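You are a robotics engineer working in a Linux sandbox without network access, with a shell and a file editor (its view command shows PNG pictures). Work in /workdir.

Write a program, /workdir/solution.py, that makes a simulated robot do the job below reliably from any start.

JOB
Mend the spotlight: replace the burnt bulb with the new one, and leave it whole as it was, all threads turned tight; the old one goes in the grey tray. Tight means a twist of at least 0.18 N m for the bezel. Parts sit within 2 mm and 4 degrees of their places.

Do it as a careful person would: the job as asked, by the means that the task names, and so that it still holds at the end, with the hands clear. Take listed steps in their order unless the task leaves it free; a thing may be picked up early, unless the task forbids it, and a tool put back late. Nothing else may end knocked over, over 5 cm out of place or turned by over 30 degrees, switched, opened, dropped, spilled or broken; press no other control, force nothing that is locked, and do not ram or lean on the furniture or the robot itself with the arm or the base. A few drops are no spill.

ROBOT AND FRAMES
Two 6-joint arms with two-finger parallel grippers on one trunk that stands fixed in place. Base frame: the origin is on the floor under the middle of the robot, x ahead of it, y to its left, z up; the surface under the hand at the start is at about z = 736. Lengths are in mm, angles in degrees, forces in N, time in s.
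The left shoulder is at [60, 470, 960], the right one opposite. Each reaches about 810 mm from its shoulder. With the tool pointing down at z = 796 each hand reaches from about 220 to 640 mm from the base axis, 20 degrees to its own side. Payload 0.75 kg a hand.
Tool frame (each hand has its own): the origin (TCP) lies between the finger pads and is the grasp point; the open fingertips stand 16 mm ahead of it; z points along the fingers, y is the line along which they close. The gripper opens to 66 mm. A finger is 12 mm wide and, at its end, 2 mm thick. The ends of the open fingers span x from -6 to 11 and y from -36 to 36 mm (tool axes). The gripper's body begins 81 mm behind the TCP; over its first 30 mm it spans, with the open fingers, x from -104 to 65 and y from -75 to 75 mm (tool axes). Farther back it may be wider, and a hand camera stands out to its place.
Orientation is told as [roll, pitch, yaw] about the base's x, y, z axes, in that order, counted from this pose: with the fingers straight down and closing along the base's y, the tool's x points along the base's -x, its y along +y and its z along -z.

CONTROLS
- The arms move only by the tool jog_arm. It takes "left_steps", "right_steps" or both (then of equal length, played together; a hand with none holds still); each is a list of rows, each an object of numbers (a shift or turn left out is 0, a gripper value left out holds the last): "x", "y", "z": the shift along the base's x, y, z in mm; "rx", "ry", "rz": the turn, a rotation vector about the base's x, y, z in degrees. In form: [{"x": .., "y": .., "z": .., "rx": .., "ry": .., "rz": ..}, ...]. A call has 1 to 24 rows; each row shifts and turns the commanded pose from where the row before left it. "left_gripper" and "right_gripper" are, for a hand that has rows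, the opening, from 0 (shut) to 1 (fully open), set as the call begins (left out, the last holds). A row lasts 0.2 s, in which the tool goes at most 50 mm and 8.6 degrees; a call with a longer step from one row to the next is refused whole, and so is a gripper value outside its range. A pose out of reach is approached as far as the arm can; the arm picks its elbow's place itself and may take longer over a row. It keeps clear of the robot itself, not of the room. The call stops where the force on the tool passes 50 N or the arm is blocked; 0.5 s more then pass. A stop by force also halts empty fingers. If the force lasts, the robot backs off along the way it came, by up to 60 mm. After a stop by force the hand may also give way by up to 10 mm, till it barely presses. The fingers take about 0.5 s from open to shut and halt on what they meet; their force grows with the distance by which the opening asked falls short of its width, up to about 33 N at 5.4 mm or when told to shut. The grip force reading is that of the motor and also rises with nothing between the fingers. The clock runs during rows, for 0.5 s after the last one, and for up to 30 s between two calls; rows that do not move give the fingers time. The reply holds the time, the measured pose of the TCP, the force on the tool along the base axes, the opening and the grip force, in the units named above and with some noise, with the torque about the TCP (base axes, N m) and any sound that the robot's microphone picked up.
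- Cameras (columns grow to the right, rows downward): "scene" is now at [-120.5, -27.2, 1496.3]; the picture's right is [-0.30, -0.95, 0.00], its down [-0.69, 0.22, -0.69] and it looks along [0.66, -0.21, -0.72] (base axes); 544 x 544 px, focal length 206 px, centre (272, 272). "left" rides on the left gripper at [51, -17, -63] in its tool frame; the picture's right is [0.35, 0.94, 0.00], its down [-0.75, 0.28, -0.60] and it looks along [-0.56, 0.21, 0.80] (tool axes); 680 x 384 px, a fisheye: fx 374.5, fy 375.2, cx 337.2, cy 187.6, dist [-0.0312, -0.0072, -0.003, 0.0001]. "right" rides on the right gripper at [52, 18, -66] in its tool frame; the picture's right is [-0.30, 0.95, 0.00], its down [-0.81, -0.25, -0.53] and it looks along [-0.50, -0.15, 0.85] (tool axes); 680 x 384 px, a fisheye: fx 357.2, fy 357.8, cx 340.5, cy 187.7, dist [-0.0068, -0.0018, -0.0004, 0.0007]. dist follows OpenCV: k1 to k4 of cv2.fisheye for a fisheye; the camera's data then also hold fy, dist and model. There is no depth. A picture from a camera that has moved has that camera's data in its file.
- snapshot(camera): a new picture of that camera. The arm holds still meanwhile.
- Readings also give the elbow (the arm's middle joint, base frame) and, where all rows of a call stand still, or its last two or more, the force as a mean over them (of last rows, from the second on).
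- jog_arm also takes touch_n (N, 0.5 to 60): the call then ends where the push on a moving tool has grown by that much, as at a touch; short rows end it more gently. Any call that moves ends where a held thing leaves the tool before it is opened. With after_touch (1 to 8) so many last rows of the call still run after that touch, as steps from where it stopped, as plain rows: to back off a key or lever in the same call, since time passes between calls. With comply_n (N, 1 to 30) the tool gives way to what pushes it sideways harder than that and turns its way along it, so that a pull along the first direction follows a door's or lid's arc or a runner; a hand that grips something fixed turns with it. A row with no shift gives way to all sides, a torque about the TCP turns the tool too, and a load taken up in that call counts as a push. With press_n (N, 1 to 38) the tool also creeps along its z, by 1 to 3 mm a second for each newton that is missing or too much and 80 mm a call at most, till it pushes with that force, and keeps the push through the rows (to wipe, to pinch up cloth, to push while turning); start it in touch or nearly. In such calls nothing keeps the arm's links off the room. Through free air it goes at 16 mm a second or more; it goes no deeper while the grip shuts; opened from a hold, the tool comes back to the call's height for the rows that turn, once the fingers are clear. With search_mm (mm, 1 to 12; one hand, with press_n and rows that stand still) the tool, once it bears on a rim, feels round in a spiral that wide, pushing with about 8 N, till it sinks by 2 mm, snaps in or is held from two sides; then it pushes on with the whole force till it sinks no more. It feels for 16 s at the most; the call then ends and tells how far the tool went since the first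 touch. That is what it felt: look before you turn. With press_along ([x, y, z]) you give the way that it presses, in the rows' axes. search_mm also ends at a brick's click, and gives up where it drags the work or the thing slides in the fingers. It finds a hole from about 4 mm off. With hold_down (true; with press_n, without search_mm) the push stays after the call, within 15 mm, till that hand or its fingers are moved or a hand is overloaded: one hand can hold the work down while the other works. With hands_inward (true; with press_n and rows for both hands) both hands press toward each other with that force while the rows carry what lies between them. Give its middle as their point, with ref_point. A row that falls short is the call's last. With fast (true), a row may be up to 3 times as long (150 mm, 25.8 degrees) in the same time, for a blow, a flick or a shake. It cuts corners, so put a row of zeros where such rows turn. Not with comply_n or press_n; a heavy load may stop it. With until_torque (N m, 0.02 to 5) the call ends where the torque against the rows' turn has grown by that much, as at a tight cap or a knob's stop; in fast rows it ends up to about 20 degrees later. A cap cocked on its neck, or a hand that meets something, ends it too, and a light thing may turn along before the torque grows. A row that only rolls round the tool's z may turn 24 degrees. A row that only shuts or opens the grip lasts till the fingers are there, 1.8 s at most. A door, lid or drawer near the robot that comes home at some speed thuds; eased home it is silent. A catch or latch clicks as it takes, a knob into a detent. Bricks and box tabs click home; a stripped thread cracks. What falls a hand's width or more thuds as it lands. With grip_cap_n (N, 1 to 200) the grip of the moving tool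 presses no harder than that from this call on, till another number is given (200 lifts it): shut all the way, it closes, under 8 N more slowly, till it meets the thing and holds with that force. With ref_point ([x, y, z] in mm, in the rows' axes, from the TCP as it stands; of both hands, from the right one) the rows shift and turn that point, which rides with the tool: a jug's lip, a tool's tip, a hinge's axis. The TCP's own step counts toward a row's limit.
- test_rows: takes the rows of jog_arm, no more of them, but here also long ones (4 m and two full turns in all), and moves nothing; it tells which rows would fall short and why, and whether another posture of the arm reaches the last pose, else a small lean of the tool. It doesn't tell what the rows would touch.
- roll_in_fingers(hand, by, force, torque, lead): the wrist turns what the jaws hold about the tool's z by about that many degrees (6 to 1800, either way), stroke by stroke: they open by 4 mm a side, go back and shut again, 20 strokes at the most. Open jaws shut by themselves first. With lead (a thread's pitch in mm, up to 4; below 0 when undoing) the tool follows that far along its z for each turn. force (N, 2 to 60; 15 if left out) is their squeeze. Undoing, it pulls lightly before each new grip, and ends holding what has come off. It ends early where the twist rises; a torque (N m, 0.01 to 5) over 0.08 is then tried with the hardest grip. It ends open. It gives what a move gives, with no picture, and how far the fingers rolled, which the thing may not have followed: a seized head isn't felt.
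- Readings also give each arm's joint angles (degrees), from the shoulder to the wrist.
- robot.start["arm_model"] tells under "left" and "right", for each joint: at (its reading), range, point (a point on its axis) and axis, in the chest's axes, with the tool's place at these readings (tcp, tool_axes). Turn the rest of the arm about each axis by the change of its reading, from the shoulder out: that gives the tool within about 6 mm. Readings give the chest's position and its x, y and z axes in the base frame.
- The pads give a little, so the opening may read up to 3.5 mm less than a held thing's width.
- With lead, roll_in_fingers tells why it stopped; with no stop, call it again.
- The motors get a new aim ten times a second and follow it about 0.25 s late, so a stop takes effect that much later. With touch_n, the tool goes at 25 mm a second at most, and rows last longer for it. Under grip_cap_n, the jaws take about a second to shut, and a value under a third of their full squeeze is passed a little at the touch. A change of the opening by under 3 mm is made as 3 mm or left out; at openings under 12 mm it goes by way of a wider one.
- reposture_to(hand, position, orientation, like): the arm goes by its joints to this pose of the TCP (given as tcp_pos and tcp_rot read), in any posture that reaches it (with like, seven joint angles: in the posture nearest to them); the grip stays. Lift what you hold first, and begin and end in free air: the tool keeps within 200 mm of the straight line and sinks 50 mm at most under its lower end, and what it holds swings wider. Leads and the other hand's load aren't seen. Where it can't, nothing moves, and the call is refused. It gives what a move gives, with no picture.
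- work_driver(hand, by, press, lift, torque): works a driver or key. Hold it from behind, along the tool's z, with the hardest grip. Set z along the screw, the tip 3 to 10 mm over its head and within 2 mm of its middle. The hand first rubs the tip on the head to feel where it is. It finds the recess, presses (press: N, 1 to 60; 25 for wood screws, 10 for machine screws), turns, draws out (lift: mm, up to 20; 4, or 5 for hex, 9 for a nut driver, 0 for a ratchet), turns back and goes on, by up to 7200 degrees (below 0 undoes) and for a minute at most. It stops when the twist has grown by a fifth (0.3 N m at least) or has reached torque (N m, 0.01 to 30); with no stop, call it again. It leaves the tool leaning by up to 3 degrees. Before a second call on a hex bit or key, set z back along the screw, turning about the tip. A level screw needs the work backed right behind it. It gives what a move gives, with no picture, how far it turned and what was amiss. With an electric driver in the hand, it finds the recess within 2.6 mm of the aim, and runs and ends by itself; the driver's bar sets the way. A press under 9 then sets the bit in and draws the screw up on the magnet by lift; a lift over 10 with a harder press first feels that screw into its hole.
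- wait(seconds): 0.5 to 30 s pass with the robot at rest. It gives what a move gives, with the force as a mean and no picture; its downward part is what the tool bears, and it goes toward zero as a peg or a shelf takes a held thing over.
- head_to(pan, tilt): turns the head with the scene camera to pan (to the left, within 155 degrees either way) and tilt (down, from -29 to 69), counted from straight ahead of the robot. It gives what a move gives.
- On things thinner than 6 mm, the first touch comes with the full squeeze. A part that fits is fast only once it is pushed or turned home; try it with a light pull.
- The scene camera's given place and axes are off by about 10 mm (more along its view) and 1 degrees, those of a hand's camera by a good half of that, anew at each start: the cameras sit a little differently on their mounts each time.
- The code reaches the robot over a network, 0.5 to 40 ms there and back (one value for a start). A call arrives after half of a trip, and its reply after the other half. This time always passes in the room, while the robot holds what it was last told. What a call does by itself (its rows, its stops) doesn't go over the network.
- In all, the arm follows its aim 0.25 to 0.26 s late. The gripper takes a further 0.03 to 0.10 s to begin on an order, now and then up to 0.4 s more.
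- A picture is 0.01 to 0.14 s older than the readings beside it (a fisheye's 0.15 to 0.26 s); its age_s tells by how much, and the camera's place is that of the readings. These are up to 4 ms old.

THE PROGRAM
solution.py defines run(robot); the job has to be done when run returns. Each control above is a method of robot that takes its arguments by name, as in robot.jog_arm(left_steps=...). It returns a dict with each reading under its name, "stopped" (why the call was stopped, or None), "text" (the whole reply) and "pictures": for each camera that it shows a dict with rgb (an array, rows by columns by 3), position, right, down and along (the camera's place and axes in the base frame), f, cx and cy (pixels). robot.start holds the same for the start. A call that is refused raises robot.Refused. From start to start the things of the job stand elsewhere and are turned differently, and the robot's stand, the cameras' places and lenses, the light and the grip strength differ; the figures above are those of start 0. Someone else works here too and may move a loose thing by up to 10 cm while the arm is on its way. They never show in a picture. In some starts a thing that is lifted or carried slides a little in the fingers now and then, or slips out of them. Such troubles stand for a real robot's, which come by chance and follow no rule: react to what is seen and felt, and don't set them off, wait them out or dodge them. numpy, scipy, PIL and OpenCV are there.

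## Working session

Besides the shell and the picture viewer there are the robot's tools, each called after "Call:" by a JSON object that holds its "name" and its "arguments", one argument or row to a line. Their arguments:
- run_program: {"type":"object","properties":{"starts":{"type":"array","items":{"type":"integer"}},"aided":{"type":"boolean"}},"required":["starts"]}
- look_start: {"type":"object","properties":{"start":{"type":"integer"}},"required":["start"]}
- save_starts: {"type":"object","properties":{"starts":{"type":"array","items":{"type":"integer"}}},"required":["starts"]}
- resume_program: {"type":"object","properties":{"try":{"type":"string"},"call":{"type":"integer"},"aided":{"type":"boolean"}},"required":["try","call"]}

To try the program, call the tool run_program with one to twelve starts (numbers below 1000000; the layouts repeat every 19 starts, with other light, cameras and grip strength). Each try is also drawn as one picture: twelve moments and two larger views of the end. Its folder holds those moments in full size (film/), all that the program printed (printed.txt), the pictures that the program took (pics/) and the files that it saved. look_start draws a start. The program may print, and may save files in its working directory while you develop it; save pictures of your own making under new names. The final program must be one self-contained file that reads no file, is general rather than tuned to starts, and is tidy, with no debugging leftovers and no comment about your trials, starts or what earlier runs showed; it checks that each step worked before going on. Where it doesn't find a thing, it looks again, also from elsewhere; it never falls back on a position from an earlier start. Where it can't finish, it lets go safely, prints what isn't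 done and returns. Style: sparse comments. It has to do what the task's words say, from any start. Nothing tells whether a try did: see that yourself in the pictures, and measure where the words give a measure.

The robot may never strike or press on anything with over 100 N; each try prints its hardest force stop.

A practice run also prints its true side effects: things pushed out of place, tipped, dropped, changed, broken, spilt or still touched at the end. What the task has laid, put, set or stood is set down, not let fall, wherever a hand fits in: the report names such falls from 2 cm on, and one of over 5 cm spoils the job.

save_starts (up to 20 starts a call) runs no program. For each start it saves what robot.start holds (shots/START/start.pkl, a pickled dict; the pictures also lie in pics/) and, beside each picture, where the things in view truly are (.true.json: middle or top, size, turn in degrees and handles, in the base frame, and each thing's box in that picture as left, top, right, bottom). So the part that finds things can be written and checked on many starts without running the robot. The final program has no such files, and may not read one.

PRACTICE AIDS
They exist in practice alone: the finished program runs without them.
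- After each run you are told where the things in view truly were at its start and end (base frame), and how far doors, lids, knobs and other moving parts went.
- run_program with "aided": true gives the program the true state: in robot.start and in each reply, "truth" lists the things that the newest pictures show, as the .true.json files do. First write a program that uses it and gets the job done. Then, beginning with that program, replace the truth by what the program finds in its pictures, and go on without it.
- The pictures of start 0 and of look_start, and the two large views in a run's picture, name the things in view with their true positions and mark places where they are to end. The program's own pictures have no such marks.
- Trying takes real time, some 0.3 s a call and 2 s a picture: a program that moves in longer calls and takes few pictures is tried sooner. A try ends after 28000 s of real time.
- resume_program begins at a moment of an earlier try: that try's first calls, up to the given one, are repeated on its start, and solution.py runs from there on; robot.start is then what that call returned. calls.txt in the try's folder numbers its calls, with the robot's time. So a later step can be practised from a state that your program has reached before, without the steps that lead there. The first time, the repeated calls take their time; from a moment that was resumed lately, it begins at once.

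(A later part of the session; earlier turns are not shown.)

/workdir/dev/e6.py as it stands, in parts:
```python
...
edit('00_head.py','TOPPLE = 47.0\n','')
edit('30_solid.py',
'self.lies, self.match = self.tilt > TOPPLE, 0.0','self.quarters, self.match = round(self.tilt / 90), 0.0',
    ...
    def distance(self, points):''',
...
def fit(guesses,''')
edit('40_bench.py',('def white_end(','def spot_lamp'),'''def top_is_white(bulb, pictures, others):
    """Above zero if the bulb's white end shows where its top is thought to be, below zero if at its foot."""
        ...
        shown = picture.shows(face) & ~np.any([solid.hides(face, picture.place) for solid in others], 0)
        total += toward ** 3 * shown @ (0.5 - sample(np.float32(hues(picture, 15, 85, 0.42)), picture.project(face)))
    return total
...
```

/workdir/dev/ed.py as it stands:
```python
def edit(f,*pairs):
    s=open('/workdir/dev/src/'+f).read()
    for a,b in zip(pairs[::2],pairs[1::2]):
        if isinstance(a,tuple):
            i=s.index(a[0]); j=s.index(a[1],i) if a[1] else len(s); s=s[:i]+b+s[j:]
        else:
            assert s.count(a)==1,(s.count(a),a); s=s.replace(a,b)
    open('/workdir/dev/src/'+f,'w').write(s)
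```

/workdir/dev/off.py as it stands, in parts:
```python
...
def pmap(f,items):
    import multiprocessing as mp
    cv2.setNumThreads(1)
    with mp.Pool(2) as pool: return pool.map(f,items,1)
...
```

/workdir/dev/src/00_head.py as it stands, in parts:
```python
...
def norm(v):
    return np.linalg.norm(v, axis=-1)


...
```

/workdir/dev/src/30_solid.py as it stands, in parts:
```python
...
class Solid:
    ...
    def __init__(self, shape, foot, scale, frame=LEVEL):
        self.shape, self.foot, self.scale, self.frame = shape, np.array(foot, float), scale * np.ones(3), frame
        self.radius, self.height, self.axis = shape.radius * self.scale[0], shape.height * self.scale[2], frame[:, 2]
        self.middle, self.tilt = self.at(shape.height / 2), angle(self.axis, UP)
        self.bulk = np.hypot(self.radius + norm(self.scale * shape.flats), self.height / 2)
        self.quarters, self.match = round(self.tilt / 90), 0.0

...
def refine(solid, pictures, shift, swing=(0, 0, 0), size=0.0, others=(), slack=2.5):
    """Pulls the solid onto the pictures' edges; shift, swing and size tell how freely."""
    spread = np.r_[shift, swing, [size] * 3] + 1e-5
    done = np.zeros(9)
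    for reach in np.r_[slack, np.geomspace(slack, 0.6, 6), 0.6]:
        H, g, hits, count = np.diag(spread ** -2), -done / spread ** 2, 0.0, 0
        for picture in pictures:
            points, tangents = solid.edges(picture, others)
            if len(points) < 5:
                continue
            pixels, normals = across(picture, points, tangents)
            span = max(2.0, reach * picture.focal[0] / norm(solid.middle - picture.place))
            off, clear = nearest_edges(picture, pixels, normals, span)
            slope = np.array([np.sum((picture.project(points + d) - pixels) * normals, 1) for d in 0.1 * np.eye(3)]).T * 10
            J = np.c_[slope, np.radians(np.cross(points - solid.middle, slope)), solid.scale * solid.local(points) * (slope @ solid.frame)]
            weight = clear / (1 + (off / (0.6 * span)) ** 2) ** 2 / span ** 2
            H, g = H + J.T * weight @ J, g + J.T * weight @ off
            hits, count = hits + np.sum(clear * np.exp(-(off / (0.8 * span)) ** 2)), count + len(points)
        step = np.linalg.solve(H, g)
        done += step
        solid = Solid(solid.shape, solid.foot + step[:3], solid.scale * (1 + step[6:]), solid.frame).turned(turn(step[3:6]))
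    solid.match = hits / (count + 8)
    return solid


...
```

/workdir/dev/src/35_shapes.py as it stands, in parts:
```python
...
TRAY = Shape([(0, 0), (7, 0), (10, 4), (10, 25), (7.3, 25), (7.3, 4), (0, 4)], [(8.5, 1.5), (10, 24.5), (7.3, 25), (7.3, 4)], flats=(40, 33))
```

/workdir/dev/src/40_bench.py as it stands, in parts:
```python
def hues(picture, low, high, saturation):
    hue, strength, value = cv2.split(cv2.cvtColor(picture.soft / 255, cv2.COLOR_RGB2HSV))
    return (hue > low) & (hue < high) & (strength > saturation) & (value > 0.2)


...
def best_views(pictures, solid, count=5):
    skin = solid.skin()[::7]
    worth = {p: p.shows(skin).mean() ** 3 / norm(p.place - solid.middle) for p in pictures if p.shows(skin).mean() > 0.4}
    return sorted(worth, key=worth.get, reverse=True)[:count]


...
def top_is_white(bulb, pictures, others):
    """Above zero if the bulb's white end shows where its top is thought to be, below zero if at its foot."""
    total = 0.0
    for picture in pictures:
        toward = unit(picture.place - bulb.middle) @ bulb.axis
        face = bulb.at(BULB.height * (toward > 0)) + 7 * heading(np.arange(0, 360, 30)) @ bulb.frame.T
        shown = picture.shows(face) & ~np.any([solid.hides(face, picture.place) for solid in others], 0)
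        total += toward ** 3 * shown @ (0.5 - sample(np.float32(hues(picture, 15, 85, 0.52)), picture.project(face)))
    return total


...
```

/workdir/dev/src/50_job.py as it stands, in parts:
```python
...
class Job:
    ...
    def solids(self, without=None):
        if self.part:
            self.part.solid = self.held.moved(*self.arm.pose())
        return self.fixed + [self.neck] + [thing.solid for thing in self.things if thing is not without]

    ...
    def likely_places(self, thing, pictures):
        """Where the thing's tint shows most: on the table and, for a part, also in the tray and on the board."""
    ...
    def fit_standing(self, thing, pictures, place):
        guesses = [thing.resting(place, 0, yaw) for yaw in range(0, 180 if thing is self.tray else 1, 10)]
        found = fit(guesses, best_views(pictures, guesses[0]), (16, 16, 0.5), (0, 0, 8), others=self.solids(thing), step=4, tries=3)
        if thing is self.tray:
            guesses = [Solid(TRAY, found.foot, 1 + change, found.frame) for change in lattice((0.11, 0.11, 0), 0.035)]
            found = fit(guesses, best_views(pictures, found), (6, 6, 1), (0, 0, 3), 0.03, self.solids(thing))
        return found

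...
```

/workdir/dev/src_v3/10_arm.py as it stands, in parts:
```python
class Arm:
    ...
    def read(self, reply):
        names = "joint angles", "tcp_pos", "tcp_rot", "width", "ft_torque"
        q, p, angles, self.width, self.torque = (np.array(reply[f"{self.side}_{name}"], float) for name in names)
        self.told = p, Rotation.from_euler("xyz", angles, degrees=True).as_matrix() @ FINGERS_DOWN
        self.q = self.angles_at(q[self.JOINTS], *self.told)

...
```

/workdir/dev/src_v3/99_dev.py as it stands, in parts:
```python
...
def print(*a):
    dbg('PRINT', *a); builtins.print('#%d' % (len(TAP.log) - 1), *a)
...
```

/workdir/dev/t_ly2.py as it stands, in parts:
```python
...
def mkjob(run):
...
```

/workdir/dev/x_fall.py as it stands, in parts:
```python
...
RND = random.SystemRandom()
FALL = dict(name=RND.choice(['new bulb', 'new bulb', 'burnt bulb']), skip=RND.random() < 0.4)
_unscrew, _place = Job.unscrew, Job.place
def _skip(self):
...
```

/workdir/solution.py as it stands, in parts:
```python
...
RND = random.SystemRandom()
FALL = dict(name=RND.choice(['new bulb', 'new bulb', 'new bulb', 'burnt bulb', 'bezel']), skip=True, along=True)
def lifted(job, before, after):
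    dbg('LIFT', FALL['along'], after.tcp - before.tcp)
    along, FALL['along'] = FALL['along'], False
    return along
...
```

```bash
cd /workdir/dev && python3 - <<'E'
from ed import edit
edit('40_bench.py','hues(picture, 15, 85, 0.42)','hues(picture, 15, 85, 0.52)')
s=open('x_fall.py').read()
i=s.index('def lifted'); j=s.index('_unscrew, _place')
s=s[:i]+s[j:]
s=s.replace("['new bulb', 'new bulb', 'new bulb', 'burnt bulb', 'bezel']), skip=True, along=True","['new bulb', 'new bulb', 'burnt bulb']), skip=RND.random() < 0.4")
open('x_fall.py','w').write(s)
E
sed -n 1,60p src/50_job.py; sed -n 165,250p src/50_job.py
```

```text
GAZE = np.array([-0.5, 0.0, 0.866])
# Views round the lamp: the aim's offset in x and y, the tool's yaw, lean and roll, and the distance.
SURVEY = [(-40, 130, 20, -5, 0, 260), (20, 20, -10, 30, 10, 330), (40, 0, -55, 25, -10, 330), (0, 0, -65, 5, 10, 230),
          (-60, -80, -60, 10, -8, 260), (20, -30, -30, 25, -12, 310), (20, 0, 15, 20, -10, 290), (0, 0, 10, 0, -15, 220),
          (-70, 0, -10, -15, -10, 230), (30, 40, -20, 10, 12, 250), (0, 0, -35, 15, 0, 240)]
PACE = np.array([1.8, 1.8, 2.5, 6, 6, 7])
SHOULDER = 37.9
TRAY_FLOOR = 4.0
# Ways to screw: the tool's lean and half of the stroke that goes with it.
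STROKES = [(0, 85), (6, 65), (10, 55), (15, 50), (22, 45)]
TIGHT = 0.65
# How the fingers may lean against the axis of a part that is upright, lying or upside down.
LEANS = (8, 0, 15, -8, 22, -15, 29, -22, 36), (59, -59, 52, -52, 66, -66, 90, -90, 110, -110), (149, -149, 142, -142, 156, -156)
# A part that is being turned up is set down so far short of its rest, and rocks into it.
ROCK = 28.0


class Thing:
    """A thing of the job. A part is pinched at a level, so deep in the fingers, and enters its seat so far."""

    def __init__(self, name, solid, tint, sure, pinch=0.0, depth=0.0, seat=0.0, entry=0.0):
        self.name, self.solid, self.tint, self.sure = name, solid, tint, sure
        self.pinch, self.depth, self.seat, self.entry = pinch, depth, seat, entry * solid.scale[2]
        self.opening = min(OPEN, 2 * solid.radius + 14)
        self.overlap = solid.height - pinch * solid.scale[2] + depth

    def is_at(self, found, doubt=0.0):
        """Takes a fitted solid for the thing if it matches well enough."""
        if found.match > self.sure + doubt:
            self.solid = found
        return self.solid is found

    def fills(self, width):
        return abs(width + 1.2 - 2 * self.solid.radius) < 3.5

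    def resting(self, place, tilt=0.0, yaw=0.0):
        solid = Solid(self.solid.shape, np.zeros(3), self.solid.scale, turn(yaw * UP) @ turn([0, tilt, 0]))
        return solid.moved(place - np.r_[solid.middle[:2], solid.lowest()])

    def in_hand(self, lean):
        """The part in tool axes when the fingers lean so against its axis."""
        solid = self.resting(np.zeros(3)).turned(facing(0, lean).T)
        level = np.interp(abs(lean), (45, 135), (self.pinch, solid.shape.height - self.pinch))
        return solid.moved([3.3, 0, TIP - self.depth] - solid.at(level))


def hand_gap(arm, local, width):
    """How far the hand keeps from these points, given in tool axes."""
    x, y, back = local[:, 0], np.abs(local[:, 1]), TIP - local[:, 2]
    out = y - width / 2
    fingers = np.max([-back, back - 100, np.abs(x - 3.3) - 5 - 0.21 * back, -out, 0.92 * (out - 1.6 - 0.43 * back)], 0)
    body = np.max([TIP + 81 - back, x - 65, -104 - x, y - 75], 0)
    return np.min([fingers, body, norm(local - arm.mount[0]) - 22])


def joint_path(corners):
    return [q for a, b in zip(corners, corners[1:]) for q in np.linspace(a, b, 2 + int(np.max(np.abs(b - a) / PACE)))[1:]]

                break
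        return arm.snap()

    def confirm(self, thing, pictures, rise=0.1):
        """Whether the pictures show the thing about where it is thought to be; notes its place."""
        found = fit([thing.solid], best_views(pictures, thing.solid), (6, 6, rise), (0, 0, 3), others=self.solids(thing), tries=3)
        seen("confirm", thing, found)
        return thing.is_at(found)

    def inspect(self, part, pictures):
        """Whether the pictures show the part on the lamp, seated or cocked; notes its place."""
        others, seat = self.solids(part), self.seat_of(part)[0]
        seated = fit([seat, part.solid], pictures, (4, 4, 2), (3, 3, 0), others=others)
        tilts = turn([[0, 0, 0], *(tilt * heading(way) for tilt in (14, 30) for way in range(0, 360, 45))])
        guesses = [seat.turned(R).moved(height * UP) for R in tilts for height in np.arange(5, part.entry + 5, 16)]
        cocked = fit(guesses, pictures, (12, 12, 8), (8, 8, 0), others=others, step=4) if seated.match < 0.75 else seated
        seen("seated", part, seated)
        seen("cocked", part, cocked)
        return cocked.match > seated.match + 0.08 and part.is_at(cocked, 0.1) or part.is_at(seated)

    def likely_places(self, thing, pictures):
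        """Where the thing's tint shows most: on the table and, for a part, also in the tray and on the board."""
        model, cells, floors = thing.resting(np.zeros(3)), self.bench.cells[self.bench.top], [(None, 0, 2)]
        if thing is not self.tray:
            floors = [(None, 0, 8), (self.tray.solid, TRAY_FLOOR, 2)] + [(solid, solid.height, 2) for solid in self.fixed]
        for floor, level, count in floors:
            places = cells[floor.distance(cells + 10 * UP) < 0] + level * UP if floor else cells
            places = places[np.all([solid.distance(places + 8 * UP) > 5 for solid in self.solids(thing) if solid is not floor], 0)]
            yield from places[peaks(votes(thing.tint, pictures, places + model.middle, 0.7 * model.bulk), places, count, 1.5 * model.bulk)]

    def fit_standing(self, thing, pictures, place):
        guesses = [thing.resting(place, 0, yaw) for yaw in range(0, 180 if thing is self.tray else 1, 10)]
        found = fit(guesses, best_views(pictures, guesses[0]), (16, 16, 0.5), (0, 0, 8), others=self.solids(thing), step=4, tries=3)
        if thing is self.tray:
            guesses = [Solid(TRAY, found.foot, 1 + change, found.frame) for change in lattice((0.11, 0.11, 0), 0.035)]
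            found = fit(guesses, best_views(pictures, found), (6, 6, 1), (0, 0, 3), 0.03, self.solids(thing))
        return found

    def fit_lying(self, part, pictures, place):
        guesses, others = [part.resting(place, 90, yaw) for yaw in range(0, 180, 15)], self.solids(part)
        views = best_views(pictures, guesses[0])
        found = fit(guesses, views, (15, 15, 1), (0, 0, 8), others=others, step=2.5, tries=6)
        return best_of(refine(way, views, (3, 3, 1), (0, 0, 8), others=others) for way in (found, found.turned(turn(180 * UP))))

    def search(self, thing, pictures, fit_at):
        """Whether the pictures show the thing anywhere on the table; notes its place."""
        doubt = lambda solid: 0.2 / max(len(best_views(pictures, solid)), 1)
        fits = [fit_at(thing, pictures, place) for place in self.likely_places(thing, pictures)]
        found = max(fits, key=lambda solid: solid.match - doubt(solid))
        seen("search", thing, found)
        return thing.is_at(found, doubt(found))

    def seek(self, thing, pictures):
        """Searches the pictures for the thing, and takes more from all round till it shows."""
        rounds = [(arm, side) for arm in ([self.arm] if self.part else self.arms) for side in (0, 1, -1)]
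        while not self.search(thing, pictures, self.fit_standing):
            if not rounds:
                if thing in (self.old, self.new, self.bezel) and self.search(thing, pictures, self.fit_lying):
                    return
                raise Failure(f"the {thing.name} was not found")
            arm, side = rounds.pop(0)
            self.use(arm)
            for dx, aside in ((-90, -40), (30, -20), (30, 30), (-90, 40)):
                pictures.append(self.look(self.fixed[0].foot + [dx, 140 * side, 0], aside, 260))

    def find(self, thing):
        """Looks where the thing is; gives the pictures taken."""
        if self.on_lamp(thing.solid):
            pictures = [self.look(thing.solid.middle, aside, 150) for aside in (-50, 0, 50)]
            if self.inspect(thing, pictures):
                return pictures
        else:
            pictures = []
            for aside, distance in ((0, 200), (45, 270), (-45, 270)):
                pictures.append(self.look(thing.solid.middle, aside, distance))
                if self.confirm(thing, pictures[-1:]):
                    return pictures
        self.seek(thing, pictures)
        return pictures

    def review(self, pictures):
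        """Checks where all loose things are, as someone may have moved one."""
        for thing in self.things:
            if not self.on_lamp(thing.solid) and not self.confirm(thing, pictures):
                pictures = pictures + self.find(thing)
```

```bash
cd /workdir/dev && cat > t_fp.py <<'E'
from t_ly2 import *
import os
def one(run):
    job,P,S,upto=mkjob(run); sv=[P[k] for k in sorted(P)[:22]]; out=[]
    for thing in (job.new,job.tray):
      true=thing.solid.foot
      for V in (sv,sv[:3]):
        F=[job.fit_standing(thing,V,pl) for pl in job.likely_places(thing,V)]
        sc=lambda s:s.match-.2/max(len(best_views(V,s)),1)-thing.sure
        T=[sc(s) for s in F if norm(s.foot-true)<8]; N=max([s for s in F if norm(s.foot-true)>=8],key=sc,default=None)
        out.append('%5.2f/%5.2f %s'%(max(T,default=-1),sc(N) if N else -1,np.round(N.foot-job.fixed[0].foot) if N and sc(N)>-.03 else ''))
    return run+' '+' | '.join(out)
print('\n'.join(pmap(one,sorted(os.path.basename(d) for d in glob.glob('/workdir/runs/02[6-8]_*')))))
E
time python3 t_fp.py
```

```text
026_start10  0.25/ 0.21 [ -0. -15.  35.] |  0.15/ 0.03 [-12.  -9.  35.] |  0.27/-0.29  |  0.20/-0.27 
026_start11  0.28/ 0.23 [-11.  11.  20.] |  0.05/ 0.06 [-10.  13.  20.] |  0.22/-0.26  |  0.25/-0.31 
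026_start12  0.26/ 0.02 [ -3. -16.  37.] |  0.19/ 0.00 [  1. -15.  36.] |  0.34/-0.25  |  0.28/-0.31 
026_start14  0.35/ 0.13 [-14.  11.  22.] |  0.27/ 0.14 [ -7. -16.  40.] |  0.33/-0.22  |  0.32/-0.24 
026_start2  0.26/ 0.26 [ -7. -16.  40.] |  0.11/-0.16  |  0.28/-0.15  |  0.21/-0.30 
026_start3  0.26/ 0.16 [  2. -16.  38.] |  0.08/ 0.10 [-5. 17. 38.] |  0.23/-0.24  |  0.15/-0.23 
026_start4  0.22/ 0.16 [-12.  11.  21.] | -1.00/-0.07  |  0.24/-0.27  |  0.14/-0.21 
026_start5  0.26/ 0.14 [-10. -11.  35.] |  0.16/ 0.09 [-6. 16. 35.] |  0.24/-0.23  |  0.21/-0.21 
026_start6  0.35/ 0.11 [-15.  -8.  22.] |  0.25/ 0.01 [-6. 16. 39.] |  0.28/-0.24  |  0.29/-0.33 
026_start7  0.21/ 0.07 [-15.  -9.  22.] |  0.15/-0.02 [-14.  -9.  22.] |  0.25/-0.16  |  0.16/-0.23 
026_start8  0.29/ 0.09 [-3. 16. 38.] |  0.24/ 0.02 [-12. -10.  38.] |  0.30/-0.16  |  0.20/-0.20 
026_start9  0.30/ 0.12 [ 2. 15. 35.] |  0.08/ 0.03 [-12.  10.  35.] |  0.31/-0.28  | -1.00/-0.06 
027_start15  0.27/-0.02 [-14.  -8.  21.] | -1.00/-0.04  |  0.23/-0.20  |  0.18/-0.16 
027_start16  0.35/ 0.14 [  3. -16.  37.] |  0.16/ 0.05 [-5. 15. 36.] |  0.27/-0.21  |  0.08/-0.24 
027_start17  0.26/ 0.11 [ -5. -15.  35.] |  0.25/ 0.07 [-14.  -6.  35.] |  0.14/-0.29  | -1.00/-0.04 
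027_start18  0.28/ 0.20 [-12.  12.  22.] |  0.21/ 0.09 [-8. 16. 40.] |  0.29/-0.31  |  0.13/-0.31 
027_start200  0.29/-0.02 [-12. -10.  19.] |  0.18/-0.17  |  0.31/-0.25  |  0.29/-0.25 
027_start201  0.32/ 0.25 [-12.  10.  19.] |  0.24/ 0.09 [-13.   9.  35.] |  0.28/-0.24  |  0.23/-0.32 
027_start202  0.27/ 0.16 [ 3. 15. 37.] |  0.20/-0.02 [-16.   2.  20.] |  0.30/-0.19  |  0.21/-0.27 
027_start203  0.34/ 0.28 [-11. -10.  20.] |  0.21/-0.04  |  0.27/-0.22  |  0.23/-0.23 
027_start204  0.30/ 0.16 [ -2. -17.  40.] |  0.24/ 0.00 [-17.  -6.  22.] |  0.29/-0.26  |  0.27/-0.24 
027_start205  0.20/ 0.11 [ -2. -16.  37.] |  0.07/ 0.14 [ -6. -15.  37.] |  0.23/-0.25  |  0.16/-0.25 
027_start206  0.35/ 0.08 [-11. -12.  20.] |  0.22/ 0.03 [-14.  -8.  36.] |  0.33/-0.18  |  0.21/-0.19 
027_start207  0.27/ 0.19 [ -4. -15.  35.] |  0.04/ 0.10 [ -9. -12.  35.] |  0.32/-0.22  |  0.26/-0.24 
028_start208  0.31/ 0.18 [-13.  11.  22.] |  0.23/-0.00 [-15.   3.  22.] |  0.28/-0.30  |  0.11/-0.29 
028_start209  0.29/ 0.16 [ 1. 17. 40.] |  0.08/ 0.15 [ -7. -16.  41.] |  0.24/-0.26  |  0.25/-0.25 
028_start210  0.25/ 0.08 [-14.  -8.  20.] |  0.25/-0.12  |  0.27/-0.13  |  0.25/-0.24 
028_start211  0.32/ 0.14 [ 2. 17. 40.] |  0.25/ 0.13 [ -8. -16.  40.] |  0.33/-0.25  |  0.23/-0.25 
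028_start212  0.31/-0.17  |  0.09/ 0.03 [-6. 16. 38.] |  0.02/-0.17  | -1.00/-0.32 
028_start213  0.27/-0.16  | -0.03/ 0.09 [-6. 15. 37.] |  0.27/-0.18  | -0.17/-0.30 
028_start214  0.23/ 0.14 [ 0. 15. 35.] |  0.13/ 0.16 [-5. 15. 35.] |  0.30/-0.27  |  0.13/-0.31 
028_start215  0.34/ 0.16 [ -5. -16.  39.] |  0.26/ 0.14 [ -9. -15.  39.] |  0.29/-0.19  |  0.28/-0.24 
028_start216  0.29/ 0.17 [-12. -12.  22.] |  0.21/ 0.03 [-14. -10.  22.] |  0.26/-0.28  |  0.23/-0.21 
028_start217  0.32/ 0.08 [-15.   6.  21.] |  0.25/ 0.11 [-15.   6.  21.] |  0.20/-0.29  |  0.20/-0.27 
028_start218  0.28/ 0.22 [-11.  11.  20.] |  0.21/ 0.02 [-14.   6.  19.] |  0.30/-0.23  | -0.01/-0.28 
028_start219  0.28/ 0.17 [ 0. 15. 35.] |  0.24/ 0.03 [-13.  -8.  35.] |  0.32/-0.25  |  0.23/-0.22 
real	9m35.446s
user	18m36.029s
sys	0m5.586s
```

```bash
cd /workdir/dev && python3 - <<'E'
from ed import edit
edit('50_job.py','''        doubt = lambda solid: 0.2 / max(len(best_views(pictures, solid)), 1)
''','''        doubt = lambda solid: 0.03 + 12 / (solid.shown + 1)
''')
edit('30_solid.py','self.quarters, self.match = round(self.tilt / 90), 0.0','self.quarters, self.match, self.shown = round(self.tilt / 90), 0.0, 0',
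'    solid.match = hits / (count + 8)','    solid.match, solid.shown = hits / (count + 8), count')
s=open('t_fp.py').read().replace(".2/max(len(best_views(V,s)),1)",".03-12/(s.shown+1)").replace("for thing in (job.new,job.tray)","for thing in (job.new,)").replace("np.round(N.foot-job.fixed[0].foot) if N and sc(N)>-.03","(np.round(N.foot-job.fixed[0].foot),N.shown) if N and sc(N)>-.08")
open('t_fp.py','w').write(s)
E
time python3 t_fp.py
```

```text
026_start10  0.23/ 0.06 (array([ 1., 15., 35.]), 86) |  0.09/-0.18 
026_start11  0.27/ 0.01 (array([-12.,  10.,  35.]), 68) |  0.12/-0.21 
026_start12  0.25/-0.09  |  0.19/-0.18 
026_start14  0.34/-0.05 (array([-14.,  11.,  22.]), 64) |  0.26/-0.17 
026_start2  0.24/ 0.08 (array([ -7., -16.,  40.]), 63) |  0.19/-0.19 
026_start3  0.24/-0.00 (array([  2., -16.,  38.]), 68) |  0.11/-0.25 
026_start4  0.20/-0.01 (array([-12.,  11.,  21.]), 66) | -1.00/-0.21 
026_start5  0.24/-0.03 (array([-10., -11.,  35.]), 63) |  0.15/-0.17 
026_start6  0.33/-0.04 (array([-15.,  -8.,  22.]), 73) |  0.25/-0.16 
026_start7  0.19/-0.07 (array([-15.,  -9.,  22.]), 77) |  0.15/-0.18 
026_start8  0.28/-0.02 (array([-3., 16., 38.]), 100) |  0.24/-0.19 
026_start9  0.28/-0.04 (array([ -4., -15.,  35.]), 88) |  0.08/-0.18 
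027_start15  0.26/-0.14  | -1.00/-0.14 
027_start16  0.33/-0.09  |  0.16/-0.19 
027_start17  0.24/-0.10  |  0.26/-0.18 
027_start18  0.27/ 0.01 (array([-12.,  12.,  22.]), 61) |  0.20/-0.19 
027_start200  0.28/-0.13  |  0.12/-0.20 
027_start201  0.31/ 0.06 (array([-12.,  10.,  19.]), 58) |  0.24/-0.13 
027_start202  0.25/-0.08  |  0.20/-0.19 
027_start203  0.32/ 0.09 (array([-11., -10.,  20.]), 59) |  0.19/-0.20 
027_start204  0.29/ 0.01 (array([ -2., -17.,  40.]), 71) |  0.23/-0.21 
027_start205  0.18/-0.06 (array([-12.,  11.,  37.]), 77) |  0.04/-0.18 
027_start206  0.33/-0.13  |  0.22/-0.13 
027_start207  0.26/ 0.00 (array([ -4., -15.,  35.]), 59) |  0.09/-0.18 
028_start208  0.29/-0.00 (array([-13.,  11.,  22.]), 61) |  0.24/-0.23 
028_start209  0.27/-0.06 (array([ 1., 17., 40.]), 51) |  0.12/-0.18 
028_start210  0.23/-0.06 (array([-14.,  -8.,  20.]), 77) |  0.23/-0.16 
028_start211  0.30/ 0.00 (array([ 2., 17., 40.]), 79) |  0.25/-0.18 
028_start212  0.29/-0.19  |  0.11/-0.24 
028_start213  0.25/-0.21  | -0.46/-0.22 
028_start214  0.21/-0.01 (array([ 0., 15., 35.]), 74) |  0.14/-0.16 
028_start215  0.32/-0.01 (array([ -5., -16.,  39.]), 65) |  0.27/-0.15 
028_start216  0.27/-0.03 (array([-12., -12.,  22.]), 57) |  0.20/-0.16 
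028_start217  0.31/-0.07 (array([-16.,   1.,  21.]), 90) |  0.24/-0.11 
028_start218  0.26/ 0.00 (array([-11.,  11.,  20.]), 51) |  0.19/-0.14 
028_start219  0.26/ 0.05 (array([ 0., 15., 35.]), 86) |  0.23/-0.22 
real	4m35.921s
user	8m49.792s
sys	0m4.930s
```

```bash
cd /workdir/dev && python3 - <<'E'
from ed import edit
edit('50_job.py','''        doubt = lambda solid: 0.03 + 12 / (solid.shown + 1)
''','''        others = [solid for solid in self.solids(thing) if TRAY not in (solid.shape, thing.solid.shape)]

        def doubt(solid):
            overlaps = any(other.distance(solid.middle) < 5 for other in others)
            return 1.0 if overlaps else 0.03 + 12 / (solid.shown + 1)

''')
E
./mk.sh x_fall.py
```

```text
(no output)
```

Call:
{"name": "run_program", "arguments": {
  "starts": [103,105,110,111,112,113,114,115],
  "aided": true
}}

```text
start 103: the simulator could not run this start; take another

start 105: the simulator could not run this start; take another

start 110: the simulator could not run this start; take another

start 111: the simulator could not run this start; take another

start 112: the simulator could not run this start; take another

start 113: the simulator could not run this start; take another

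start 114: the simulator could not run this start; take another

start 115: the simulator could not run this start; take another
```

```bash
cd /workdir; ls -d runs/03* 2>/dev/null; ls -la runs/030_start103 2>/dev/null | head; df -h /workdir /tmp | cat; du -sh runs; free -m; python3 -c "import solution; print('imports', solution.run)"; ps -eo pid,etime,pcpu,cmd --sort=-pcpu | head -5
```

```text
Filesystem      Size  Used Avail Use% Mounted on
/dev/vda        252G  4.7G   77G   6% /
/dev/vda        252G  4.7G   77G   6% /
3.1G	runs
               total        used        free      shared  buff/cache   available
Mem:            3983         376        3614          13         233        3607
Swap:              0           0           0
imports <function run at 0x7f1ea07de660>
  PID     ELAPSED %CPU CMD
 2622    05:01:46  0.4 [kdamond.0]
    1    08:09:37  0.4 /process_api --firecracker-init --addr 0.0.0.0:2024 --max-ws-buffer-size 32768 --block-local-connections --log-vsock-port 5002 --control-vsock-port 5001 --listen-vsock-port 2024 --tcp-readiness-only --auth-required
   15    08:09:37  0.0 [rcu_preempt]
```

Call:
{"name": "run_program", "arguments": {
  "starts": [116,117,118,119,122,124,129,130],
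  "aided": true
}}

```text
start 116: the program ran to its end; ended at 1343 s after 814 calls; force stops 0; side effects: none; picture: runs/031_start116/film.png
truly, at the start (base frame, mm): new bulb middle [372.0, 289.0, 749.0], turned -130.0 degrees; bezel middle [482.0, 199.0, 811.0], turned 108.0 degrees; grey tray top [436.0, 34.0, 740.0], turned -99.0 degrees; scrap tray middle [436.0, 34.0, 748.0], turned -99.0 degrees; terminal block middle [408.0, -111.0, 753.0], turned -50.0 degrees; terminal block middle [478.0, -116.0, 753.0], turned -117.0 degrees; terminal block middle [435.0, -176.0, 753.0], turned -75.0 degrees; lamp body middle [482.0, 199.0, 766.0], turned -75.0 degrees; black plug middle [292.0, 425.0, 743.0], turned -75.0 degrees; red plug middle [332.0, 430.0, 743.0], turned -75.0 degrees; terminal block middle [424.0, -225.0, 753.0], turned -69.0 degrees; white plug middle [368.0, 451.0, 743.0], turned -75.0 degrees; terminal block middle [538.0, -146.0, 753.0], turned -55.0 degrees; yellow plug middle [405.0, 468.0, 743.0], turned -75.0 degrees; blue plug middle [446.0, 467.0, 743.0], turned -75.0 degrees; terminal block middle [427.0, -279.0, 753.0], turned -129.0 degrees
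truly, at the end (base frame, mm): reflector middle [483.0, 199.0, 813.0], turned -75.0 degrees; lens middle [482.0, 199.0, 832.0], turned -76.0 degrees; bezel middle [482.0, 199.0, 810.0], turned 12.0 degrees; burnt bulb middle [437.0, 41.0, 753.0], turned 61.0 degrees; grey tray top [436.0, 34.0, 740.0], turned -99.0 degrees; black plug middle [292.0, 425.0, 743.0], turned -75.0 degrees; red plug middle [332.0, 430.0, 743.0], turned -75.0 degrees; white plug middle [368.0, 451.0, 743.0], turned -75.0 degrees; terminal block middle [427.0, -279.0, 753.0], turned -129.0 degrees; yellow plug middle [405.0, 468.0, 743.0], turned -75.0 degrees; blue plug middle [446.0, 467.0, 743.0], turned -75.0 degrees; terminal block middle [424.0, -225.0, 753.0], turned -69.0 degrees; terminal block middle [435.0, -176.0, 753.0], turned -75.0 degrees; terminal base middle [534.0, -459.0, 786.0], turned -75.0 degrees; lamp body middle [482.0, 199.0, 766.0], turned -76.0 degrees; terminal block middle [515.0, -224.0, 753.0], turned -67.0 degrees
#298 EMULATED topple burnt bulb 3
#301 Trying again: the held thing left the tool
#445 Trying again: the burnt bulb cannot be put down as it is held
#810 The spotlight is mended.
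cpu 130 real 1223 ['#802 END bezel level [ 0. -0.  0.]']

start 117: the program ran to its end; ended at 1211 s after 708 calls; force stops 0; side effects: none; picture: runs/031_start117/film.png
truly, at the start (base frame, mm): new bulb middle [410.0, 137.0, 758.0], turned 175.0 degrees; reflector middle [472.0, -68.0, 818.0], turned -83.0 degrees; lens middle [472.0, -68.0, 836.0], turned -83.0 degrees; bezel middle [472.0, -68.0, 815.0], turned -83.0 degrees; grey tray top [432.0, -193.0, 749.0], turned -94.0 degrees; red plug middle [355.0, 180.0, 753.0], turned -83.0 degrees; black plug middle [314.0, 181.0, 753.0], turned -83.0 degrees; white plug middle [393.0, 197.0, 753.0], turned -83.0 degrees; yellow plug middle [432.0, 209.0, 753.0], turned -83.0 degrees; blue plug middle [473.0, 202.0, 753.0], turned -83.0 degrees; lamp body middle [472.0, -68.0, 773.0], turned -83.0 degrees; lamp leaflet middle [657.0, -26.0, 873.0], turned -82.0 degrees; scrap tray middle [432.0, -193.0, 757.0], turned -94.0 degrees; terminal block middle [465.0, -335.0, 762.0], turned -117.0 degrees
truly, at the end (base frame, mm): new bulb middle [400.0, 0.0, 757.0], turned 103.0 degrees; reflector middle [366.0, -79.0, 761.0], turned -76.0 degrees; lens middle [365.0, -79.0, 780.0], turned -76.0 degrees; bezel middle [353.0, 23.0, 777.0], turned 154.0 degrees; burnt bulb middle [434.0, -193.0, 762.0], turned -88.0 degrees; grey tray top [432.0, -193.0, 749.0], turned -94.0 degrees; terminal block middle [348.0, -433.0, 762.0], turned -110.0 degrees; terminal block middle [403.0, -403.0, 762.0], turned -59.0 degrees; terminal block middle [380.0, -480.0, 762.0], turned -83.0 degrees; terminal block middle [465.0, -335.0, 762.0], turned -117.0 degrees; terminal block middle [473.0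, -416.0, 762.0], turned -65.0 degrees; terminal block middle [478.0, -472.0, 762.0], turned -88.0 degrees; terminal block middle [359.0, -567.0, 762.0], turned -55.0 degrees; black plug middle [314.0, 181.0, 753.0], turned -83.0 degrees; white plug middle [393.0, 197.0, 753.0], turned -83.0 degrees; red plug middle [355.0, 180.0, 753.0], turned -83.0 degrees
#125 Trying again: the bezel still hangs on its thread
#441 EMULATED topple new bulb 3
#444 Trying again: the held thing left the tool
#581 Trying again: the left arm stopped: stopped in row 6 (left hand): the held thing left the tool; the commanded pose is now the measured one
#704 Giving up: the new bulb was not found. Not done: fitting the new bulb, closing the lamp tight, checking the tray.
cpu 180 real 1107 []

start 118: the program ran to its end; ended at 970 s after 576 calls; force stops 0; side effects: none; picture: runs/031_start118/film.png
truly, at the start (base frame, mm): new bulb middle [318.0, -128.0, 757.0], turned -94.0 degrees; reflector middle [460.0, -106.0, 816.0], turned -101.0 degrees; lens middle [460.0, -106.0, 834.0], turned -101.0 degrees; bezel middle [460.0, -106.0, 815.0], turned 127.0 degrees; grey tray top [339.0, -221.0, 748.0], turned -107.0 degrees; lamp body middle [460.0, -106.0, 772.0], turned -101.0 degrees; black plug middle [385.0, 179.0, 752.0], turned -101.0 degrees; red plug middle [424.0, 167.0, 752.0], turned -101.0 degrees; white plug middle [465.0, 171.0, 752.0], turned -101.0 degrees; scrap tray middle [339.0, -221.0, 757.0], turned -107.0 degrees; yellow plug middle [506.0, 171.0, 752.0], turned -101.0 degrees; terminal block middle [282.0, -375.0, 764.0], turned -102.0 degrees; blue plug middle [543.0, 151.0, 752.0], turned -101.0 degrees; terminal block middle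 [388.0, -442.0, 764.0], turned -88.0 degrees; terminal block middle [315.0, -430.0, 764.0], turned -73.0 degrees; lamp leaflet middle [622.0, -132.0, 869.0], turned -98.0 degrees
truly, at the end (base frame, mm): new bulb middle [359.0, 43.0, 756.0], turned 87.0 degrees; reflector middle [447.0, -255.0, 760.0], turned -116.0 degrees; lens middle [447.0, -256.0, 779.0], turned -117.0 degrees; bezel middle [361.0, -48.0, 776.0], turned -127.0 degrees; burnt bulb middle [341.0, -221.0, 761.0], turned -117.0 degrees; grey tray top [339.0, -221.0, 748.0], turned -107.0 degrees; terminal block middle [282.0, -375.0, 764.0], turned -102.0 degrees; terminal block middle [315.0, -430.0, 764.0], turned -73.0 degrees; terminal block middle [232.0, -401.0, 764.0], turned -138.0 degrees; terminal block middle [388.0, -442.0, 764.0], turned -88.0 degrees; terminal block middle [212.0, -467.0, 764.0], turned -70.0 degrees; terminal block middle [300.0, -508.0, 764.0], turned -79.0 degrees; scrap tray middle [339.0, -221.0, 757.0], turned -107.0 degrees; terminal block middle [430.0, -487.0, 764.0], turned -104.0 degrees; terminal block middle [220.0, -538.0, 764.0], turned -116.0 degrees; terminal block middle [328.0, -553.0, 764.0], turned -100.0 degrees
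#326 EMULATED topple new bulb 3
#329 Trying again: the held thing left the tool
#450 Trying again: the new bulb is not where it was
#467 Trying again: the new bulb is not where it was
#484 Trying again: the new bulb is not where it was
#501 Trying again: the new bulb is not where it was
#518 Trying again: the new bulb is not where it was
#535 Trying again: the new bulb is not where it was
#552 Trying again: the new bulb is not where it was
#569 Trying again: the new bulb is not where it was
#572 Giving up: the new bulb did not get to its place. Not done: fitting the new bulb, closing the lamp tight, checking the tray.
cpu 121 real 874 []

start 119: the program ran to its end; ended at 1548 s after 884 calls; force stops 0; side effects: sl body was pushed out of place; sl body is still touched; picture: runs/031_start119/film.png
truly, at the start (base frame, mm): new bulb middle [443.0, -165.0, 747.0], turned 81.0 degrees; reflector middle [478.0, -82.0, 803.0], turned -98.0 degrees; lens middle [478.0, -82.0, 820.0], turned -98.0 degrees; bezel middle [478.0, -82.0, 801.0], turned -98.0 degrees; grey tray top [363.0, -167.0, 740.0], turned -94.0 degrees; lamp body middle [478.0, -82.0, 762.0], turned -98.0 degrees; terminal block middle [307.0, -356.0, 754.0], turned -110.0 degrees; black plug middle [391.0, 199.0, 743.0], turned -98.0 degrees; scrap tray middle [363.0, -167.0, 748.0], turned -94.0 degrees; red plug middle [430.0, 189.0, 743.0], turned -98.0 degrees; terminal block middle [393.0, -362.0, 754.0], turned -86.0 degrees; white plug middle [471.0, 195.0, 743.0], turned -98.0 degrees; terminal block middle [251.0, -382.0, 754.0], turned -91.0 degrees; terminal block middle [383.0, -427.0, 754.0], turned -95.0 degrees; yellow plug middle [512.0, 196.0, 743.0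], turned -98.0 degrees; terminal block middle [266.0, -437.0, 754.0], turned -72.0 degrees
truly, at the end (base frame, mm): new bulb middle [443.0, -165.0, 747.0], turned 81.0 degrees; reflector middle [485.0, -234.0, 751.0], turned -115.0 degrees; lens middle [485.0, -234.0, 768.0], turned -115.0 degrees; bezel middle [376.0, -32.0, 765.0], turned 134.0 degrees; burnt bulb middle [369.0, 61.0, 747.0], turned 93.0 degrees; grey tray top [363.0, -167.0, 740.0], turned -94.0 degrees; lamp body middle [298.0, -385.0, 1012.0], turned -71.0 degrees; terminal block middle [307.0, -356.0, 754.0], turned -110.0 degrees; terminal block middle [251.0, -382.0, 754.0], turned -91.0 degrees; terminal block middle [266.0, -437.0, 754.0], turned -72.0 degrees; terminal block middle [383.0, -427.0, 754.0], turned -95.0 degrees; terminal block middle [393.0, -362.0, 754.0], turned -86.0 degrees; terminal block middle [360.0, -467.0, 754.0], turned -98.0 degrees; terminal block middle [225.0, -486.0, 754.0], turned -111.0 degrees; terminal block middle [358.0, -528.0, 754.0], turned -110.0 degrees; terminal block middle [440.0, -475.0, 754.0], turned -147.0 degrees
#122 Trying again: the bezel still hangs on its thread
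#383 EMULATED topple burnt bulb 9
#386 Trying again: the held thing left the tool
#420 Trying again: the fingers missed the burnt bulb
#517 Trying again: the burnt bulb is not where it was
#703 Trying again: the burnt bulb is not where it was
#880 Giving up: the new bulb was not found. Not done: putting the burnt bulb in the tray, fitting the new bulb, closing the lamp tight, checking the tray.
cpu 214 real 1576 []

start 122: the program ran to its end; ended at 1589 s after 953 calls; force stops 0; side effects: none; picture: runs/031_start122/film.png
truly, at the start (base frame, mm): new bulb middle [539.0, 157.0, 750.0], turned -142.0 degrees; reflector middle [471.0, 45.0, 809.0], turned -91.0 degrees; lens middle [471.0, 45.0, 828.0], turned -91.0 degrees; bezel middle [471.0, 45.0, 809.0], turned -66.0 degrees; grey tray top [381.0, -10.0, 742.0], turned -92.0 degrees; red plug middle [391.0, 307.0, 745.0], turned -91.0 degrees; white plug middle [431.0, 319.0, 745.0], turned -91.0 degrees; black plug middle [351.0, 313.0, 745.0], turned -91.0 degrees; lamp body middle [471.0, 45.0, 765.0], turned -91.0 degrees; yellow plug middle [471.0, 325.0, 745.0], turned -91.0 degrees; blue plug middle [511.0, 312.0, 745.0], turned -91.0 degrees; scrap tray middle [381.0, -10.0, 751.0], turned -92.0 degrees; terminal block middle [355.0, -220.0, 755.0], turned -120.0 degrees; lamp leaflet middle [696.0, 66.0, 864.0], turned -93.0 degrees; terminal block middle [339.0, -312.0, 755.0], turned -103.0 degrees; terminal block middle [464.0, -232.0, 755.0], turned -133.0 degrees
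truly, at the end (base frame, mm): reflector middle [472.0, 44.0, 809.0], turned -112.0 degrees; lens middle [471.0, 44.0, 828.0], turned -112.0 degrees; bezel middle [471.0, 45.0, 807.0], turned -155.0 degrees; burnt bulb middle [382.0, -11.0, 754.0], turned -72.0 degrees; grey tray top [381.0, -10.0, 742.0], turned -92.0 degrees; terminal block middle [269.0, -340.0, 755.0], turned -100.0 degrees; terminal block middle [338.0, -409.0, 755.0], turned -61.0 degrees; terminal block middle [339.0, -312.0, 755.0], turned -103.0 degrees; black plug middle [351.0, 313.0, 745.0], turned -91.0 degrees; terminal block middle [410.0, -415.0, 755.0], turned -81.0 degrees; terminal block middle [414.0, -373.0, 755.0], turned -79.0 degrees; red plug middle [391.0, 307.0, 745.0], turned -91.0 degrees; white plug middle [431.0, 319.0, 745.0], turned -91.0 degrees; terminal block middle [456.0, -331.0, 755.0], turned -94.0 degrees; terminal block middle [355.0, -220.0, 755.0], turned -120.0 degrees; terminal block middle [458.0, -285.0, 755.0], turned -76.0 degrees
#391 EMULATED topple new bulb 21
#394 Trying again: the held thing left the tool
#566 Trying again: the new bulb is not where it was
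#949 The spotlight is mended.
cpu 131 real 1408 ['#941 END bezel level [-0.6  0.1  0.1]']

start 124: the program ran to its end; ended at 1593 s after 975 calls; force stops 0; side effects: none; picture: runs/031_start124/film.png
truly, at the start (base frame, mm): new bulb middle [447.0, 103.0, 751.0], turned -137.0 degrees; reflector middle [517.0, 84.0, 806.0], turned -89.0 degrees; lens middle [517.0, 84.0, 824.0], turned -89.0 degrees; bezel middle [517.0, 84.0, 804.0], turned -89.0 degrees; grey tray top [418.0, -22.0, 744.0], turned -108.0 degrees; terminal block middle [418.0, -187.0, 758.0], turned -75.0 degrees; scrap tray middle [418.0, -22.0, 752.0], turned -108.0 degrees; terminal block middle [358.0, -255.0, 758.0], turned -101.0 degrees; terminal block middle [486.0, -210.0, 758.0], turned -85.0 degrees; terminal block middle [502.0, -263.0, 758.0], turned -61.0 degrees; terminal block middle [448.0, -304.0, 758.0], turned -95.0 degrees; lamp body middle [517.0, 84.0, 766.0], turned -89.0 degrees; terminal block middle [390.0, -344.0, 758.0], turned -71.0 degrees; terminal block middle [540.0, -290.0, 758.0], turned -56.0 degrees; black plug middle [385.0, 348.0, 747.0], turned -89.0 degrees; red plug middle [425.0, 343.0, 747.0], turned -89.0 degrees
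truly, at the end (base frame, mm): reflector middle [518.0, 85.0, 806.0], turned -87.0 degrees; lens middle [517.0, 84.0, 824.0], turned -87.0 degrees; bezel middle [517.0, 84.0, 804.0], turned -131.0 degrees; burnt bulb middle [420.0, -23.0, 755.0], turned -113.0 degrees; grey tray top [418.0, -21.0, 744.0], turned -108.0 degrees; terminal block middle [385.0, -404.0, 758.0], turned -76.0 degrees; terminal block middle [390.0, -344.0, 758.0], turned -71.0 degrees; black plug middle [385.0, 348.0, 747.0], turned -89.0 degrees; terminal block middle [358.0, -255.0, 758.0], turned -101.0 degrees; red plug middle [425.0, 343.0, 747.0], turned -89.0 degrees; terminal block middle [448.0, -304.0, 758.0], turned -95.0 degrees; white plug middle [465.0, 356.0, 747.0], turned -89.0 degrees; terminal block middle [510.0, -396.0, 758.0], turned -115.0 degrees; terminal block middle [418.0, -187.0, 758.0], turned -75.0 degrees; yellow plug middle [505.0, 364.0, 747.0], turned -89.0 degrees; terminal base middle [414.0, -568.0, 790.0], turned -89.0 degrees
#409 Trying again: the new bulb is not where it was
#449 EMULATED topple new bulb 3
#452 Trying again: the held thing left the tool
#971 The spotlight is mended.
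cpu 139 real 1424 ['#963 END bezel level [-1.1  1.3  0.4]']

start 129: the program ran to its end; ended at 1132 s after 697 calls; force stops 0; side effects: none; picture: runs/031_start129/film.png
truly, at the start (base frame, mm): new bulb middle [330.0, 134.0, 754.0], turned 134.0 degrees; reflector middle [462.0, 50.0, 812.0], turned -79.0 degrees; lens middle [462.0, 50.0, 830.0], turned -79.0 degrees; bezel middle [462.0, 50.0, 810.0], turned -79.0 degrees; grey tray top [442.0, -74.0, 745.0], turned -84.0 degrees; red plug middle [325.0, 289.0, 749.0], turned -79.0 degrees; lamp body middle [462.0, 50.0, 769.0], turned -79.0 degrees; white plug middle [362.0, 309.0, 749.0], turned -79.0 degrees; black plug middle [285.0, 286.0, 749.0], turned -79.0 degrees; scrap tray middle [442.0, -74.0, 753.0], turned -84.0 degrees; yellow plug middle [399.0, 323.0, 749.0], turned -79.0 degrees; blue plug middle [441.0, 320.0, 749.0], turned -79.0 degrees; terminal block middle [404.0, -254.0, 760.0], turned -80.0 degrees; lamp leaflet middle [649.0, 111.0, 866.0], turned -74.0 degrees; terminal block middle [501.0, -263.0, 760.0], turned -113.0 degrees; terminal block middle [394.0, -321.0, 760.0], turned -79.0 degrees
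truly, at the end (base frame, mm): reflector middle [462.0, 51.0, 812.0], turned -82.0 degrees; lens middle [461.0, 51.0, 830.0], turned -83.0 degrees; bezel middle [462.0, 50.0, 810.0], turned -154.0 degrees; burnt bulb middle [444.0, -69.0, 757.0], turned -99.0 degrees; grey tray top [442.0, -74.0, 745.0], turned -84.0 degrees; black plug middle [285.0, 286.0, 749.0], turned -79.0 degrees; red plug middle [325.0, 289.0, 749.0], turned -79.0 degrees; terminal block middle [383.0, -455.0, 760.0], turned -31.0 degrees; white plug middle [362.0, 309.0, 749.0], turned -79.0 degrees; terminal block middle [394.0, -321.0, 760.0], turned -79.0 degrees; yellow plug middle [399.0, 323.0, 749.0], turned -79.0 degrees; terminal block middle [429.0, -376.0, 760.0], turned -87.0 degrees; blue plug middle [441.0, 320.0, 749.0], turned -79.0 degrees; terminal block middle [404.0, -254.0, 760.0], turned -80.0 degrees; terminal block middle [457.0, -302.0, 760.0], turned -74.0 degrees; terminal block middle [482.0, -425.0, 760.0], turned -91.0 degrees
#693 The spotlight is mended.
cpu 66 real 1083 ['#685 END bezel level [-0.5  0.2 -0. ]']

start 130: the program ran to its end; ended at 1046 s after 618 calls; force stops 0; side effects: none; picture: runs/031_start130/film.png
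truly, at the start (base frame, mm): new bulb middle [381.0, 80.0, 756.0], turned -139.0 degrees; reflector middle [467.0, 129.0, 813.0], turned -80.0 degrees; lens middle [467.0, 129.0, 831.0], turned -80.0 degrees; bezel middle [467.0, 129.0, 811.0], turned -80.0 degrees; grey tray top [480.0, -4.0, 748.0], turned -68.0 degrees; terminal block middle [381.0, -157.0, 761.0], turned -103.0 degrees; white plug middle [374.0, 390.0, 751.0], turned -80.0 degrees; red plug middle [336.0, 371.0, 751.0], turned -80.0 degrees; yellow plug middle [412.0, 403.0, 751.0], turned -80.0 degrees; scrap tray middle [480.0, -4.0, 756.0], turned -68.0 degrees; blue plug middle [453.0, 399.0, 751.0], turned -80.0 degrees; terminal block middle [451.0, -205.0, 761.0], turned -90.0 degrees; terminal block middle [390.0, -241.0, 761.0], turned -80.0 degrees; black plug middle [296.0, 369.0, 751.0], turned -80.0 degrees; lamp body middle [467.0, 129.0, 771.0], turned -80.0 degrees; terminal block middle [523.0, -210.0, 761.0], turned -81.0 degrees
truly, at the end (base frame, mm): new bulb middle [357.0, 18.0, 755.0], turned 91.0 degrees; reflector middle [353.0, 156.0, 759.0], turned -87.0 degrees; lens middle [353.0, 156.0, 777.0], turned -86.0 degrees; bezel middle [458.0, 274.0, 774.0], turned 2.0 degrees; burnt bulb middle [482.0, -4.0, 760.0], turned -105.0 degrees; grey tray top [481.0, -5.0, 748.0], turned -68.0 degrees; terminal block middle [376.0, -336.0, 761.0], turned -95.0 degrees; black plug middle [296.0, 369.0, 751.0], turned -80.0 degrees; red plug middle [336.0, 371.0, 751.0], turned -80.0 degrees; white plug middle [374.0, 390.0, 751.0], turned -80.0 degrees; terminal block middle [437.0, -344.0, 761.0], turned -56.0 degrees; yellow plug middle [412.0, 403.0, 751.0], turned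 -80.0 degrees; terminal block middle [416.0, -284.0, 761.0], turned -90.0 degrees; terminal block middle [390.0, -241.0, 761.0], turned -80.0 degrees; blue plug middle [453.0, 399.0, 751.0], turned -80.0 degrees; terminal block middle [477.0, -273.0, 761.0], turned -80.0 degrees
#347 EMULATED topple new bulb 3
#350 Trying again: the held thing left the tool
#472 Trying again: the new bulb is not where it was
#493 Trying again: the new bulb is not where it was
#514 Trying again: the new bulb is not where it was
#535 Trying again: the new bulb is not where it was
#552 Trying again: the new bulb is not where it was
#573 Trying again: the new bulb is not where it was
#590 Trying again: the new bulb is not where it was
#611 Trying again: the new bulb is not where it was
#614 Giving up: the new bulb did not get to its place. Not done: fitting the new bulb, closing the lamp tight, checking the tray.
cpu 114 real 921 []
```

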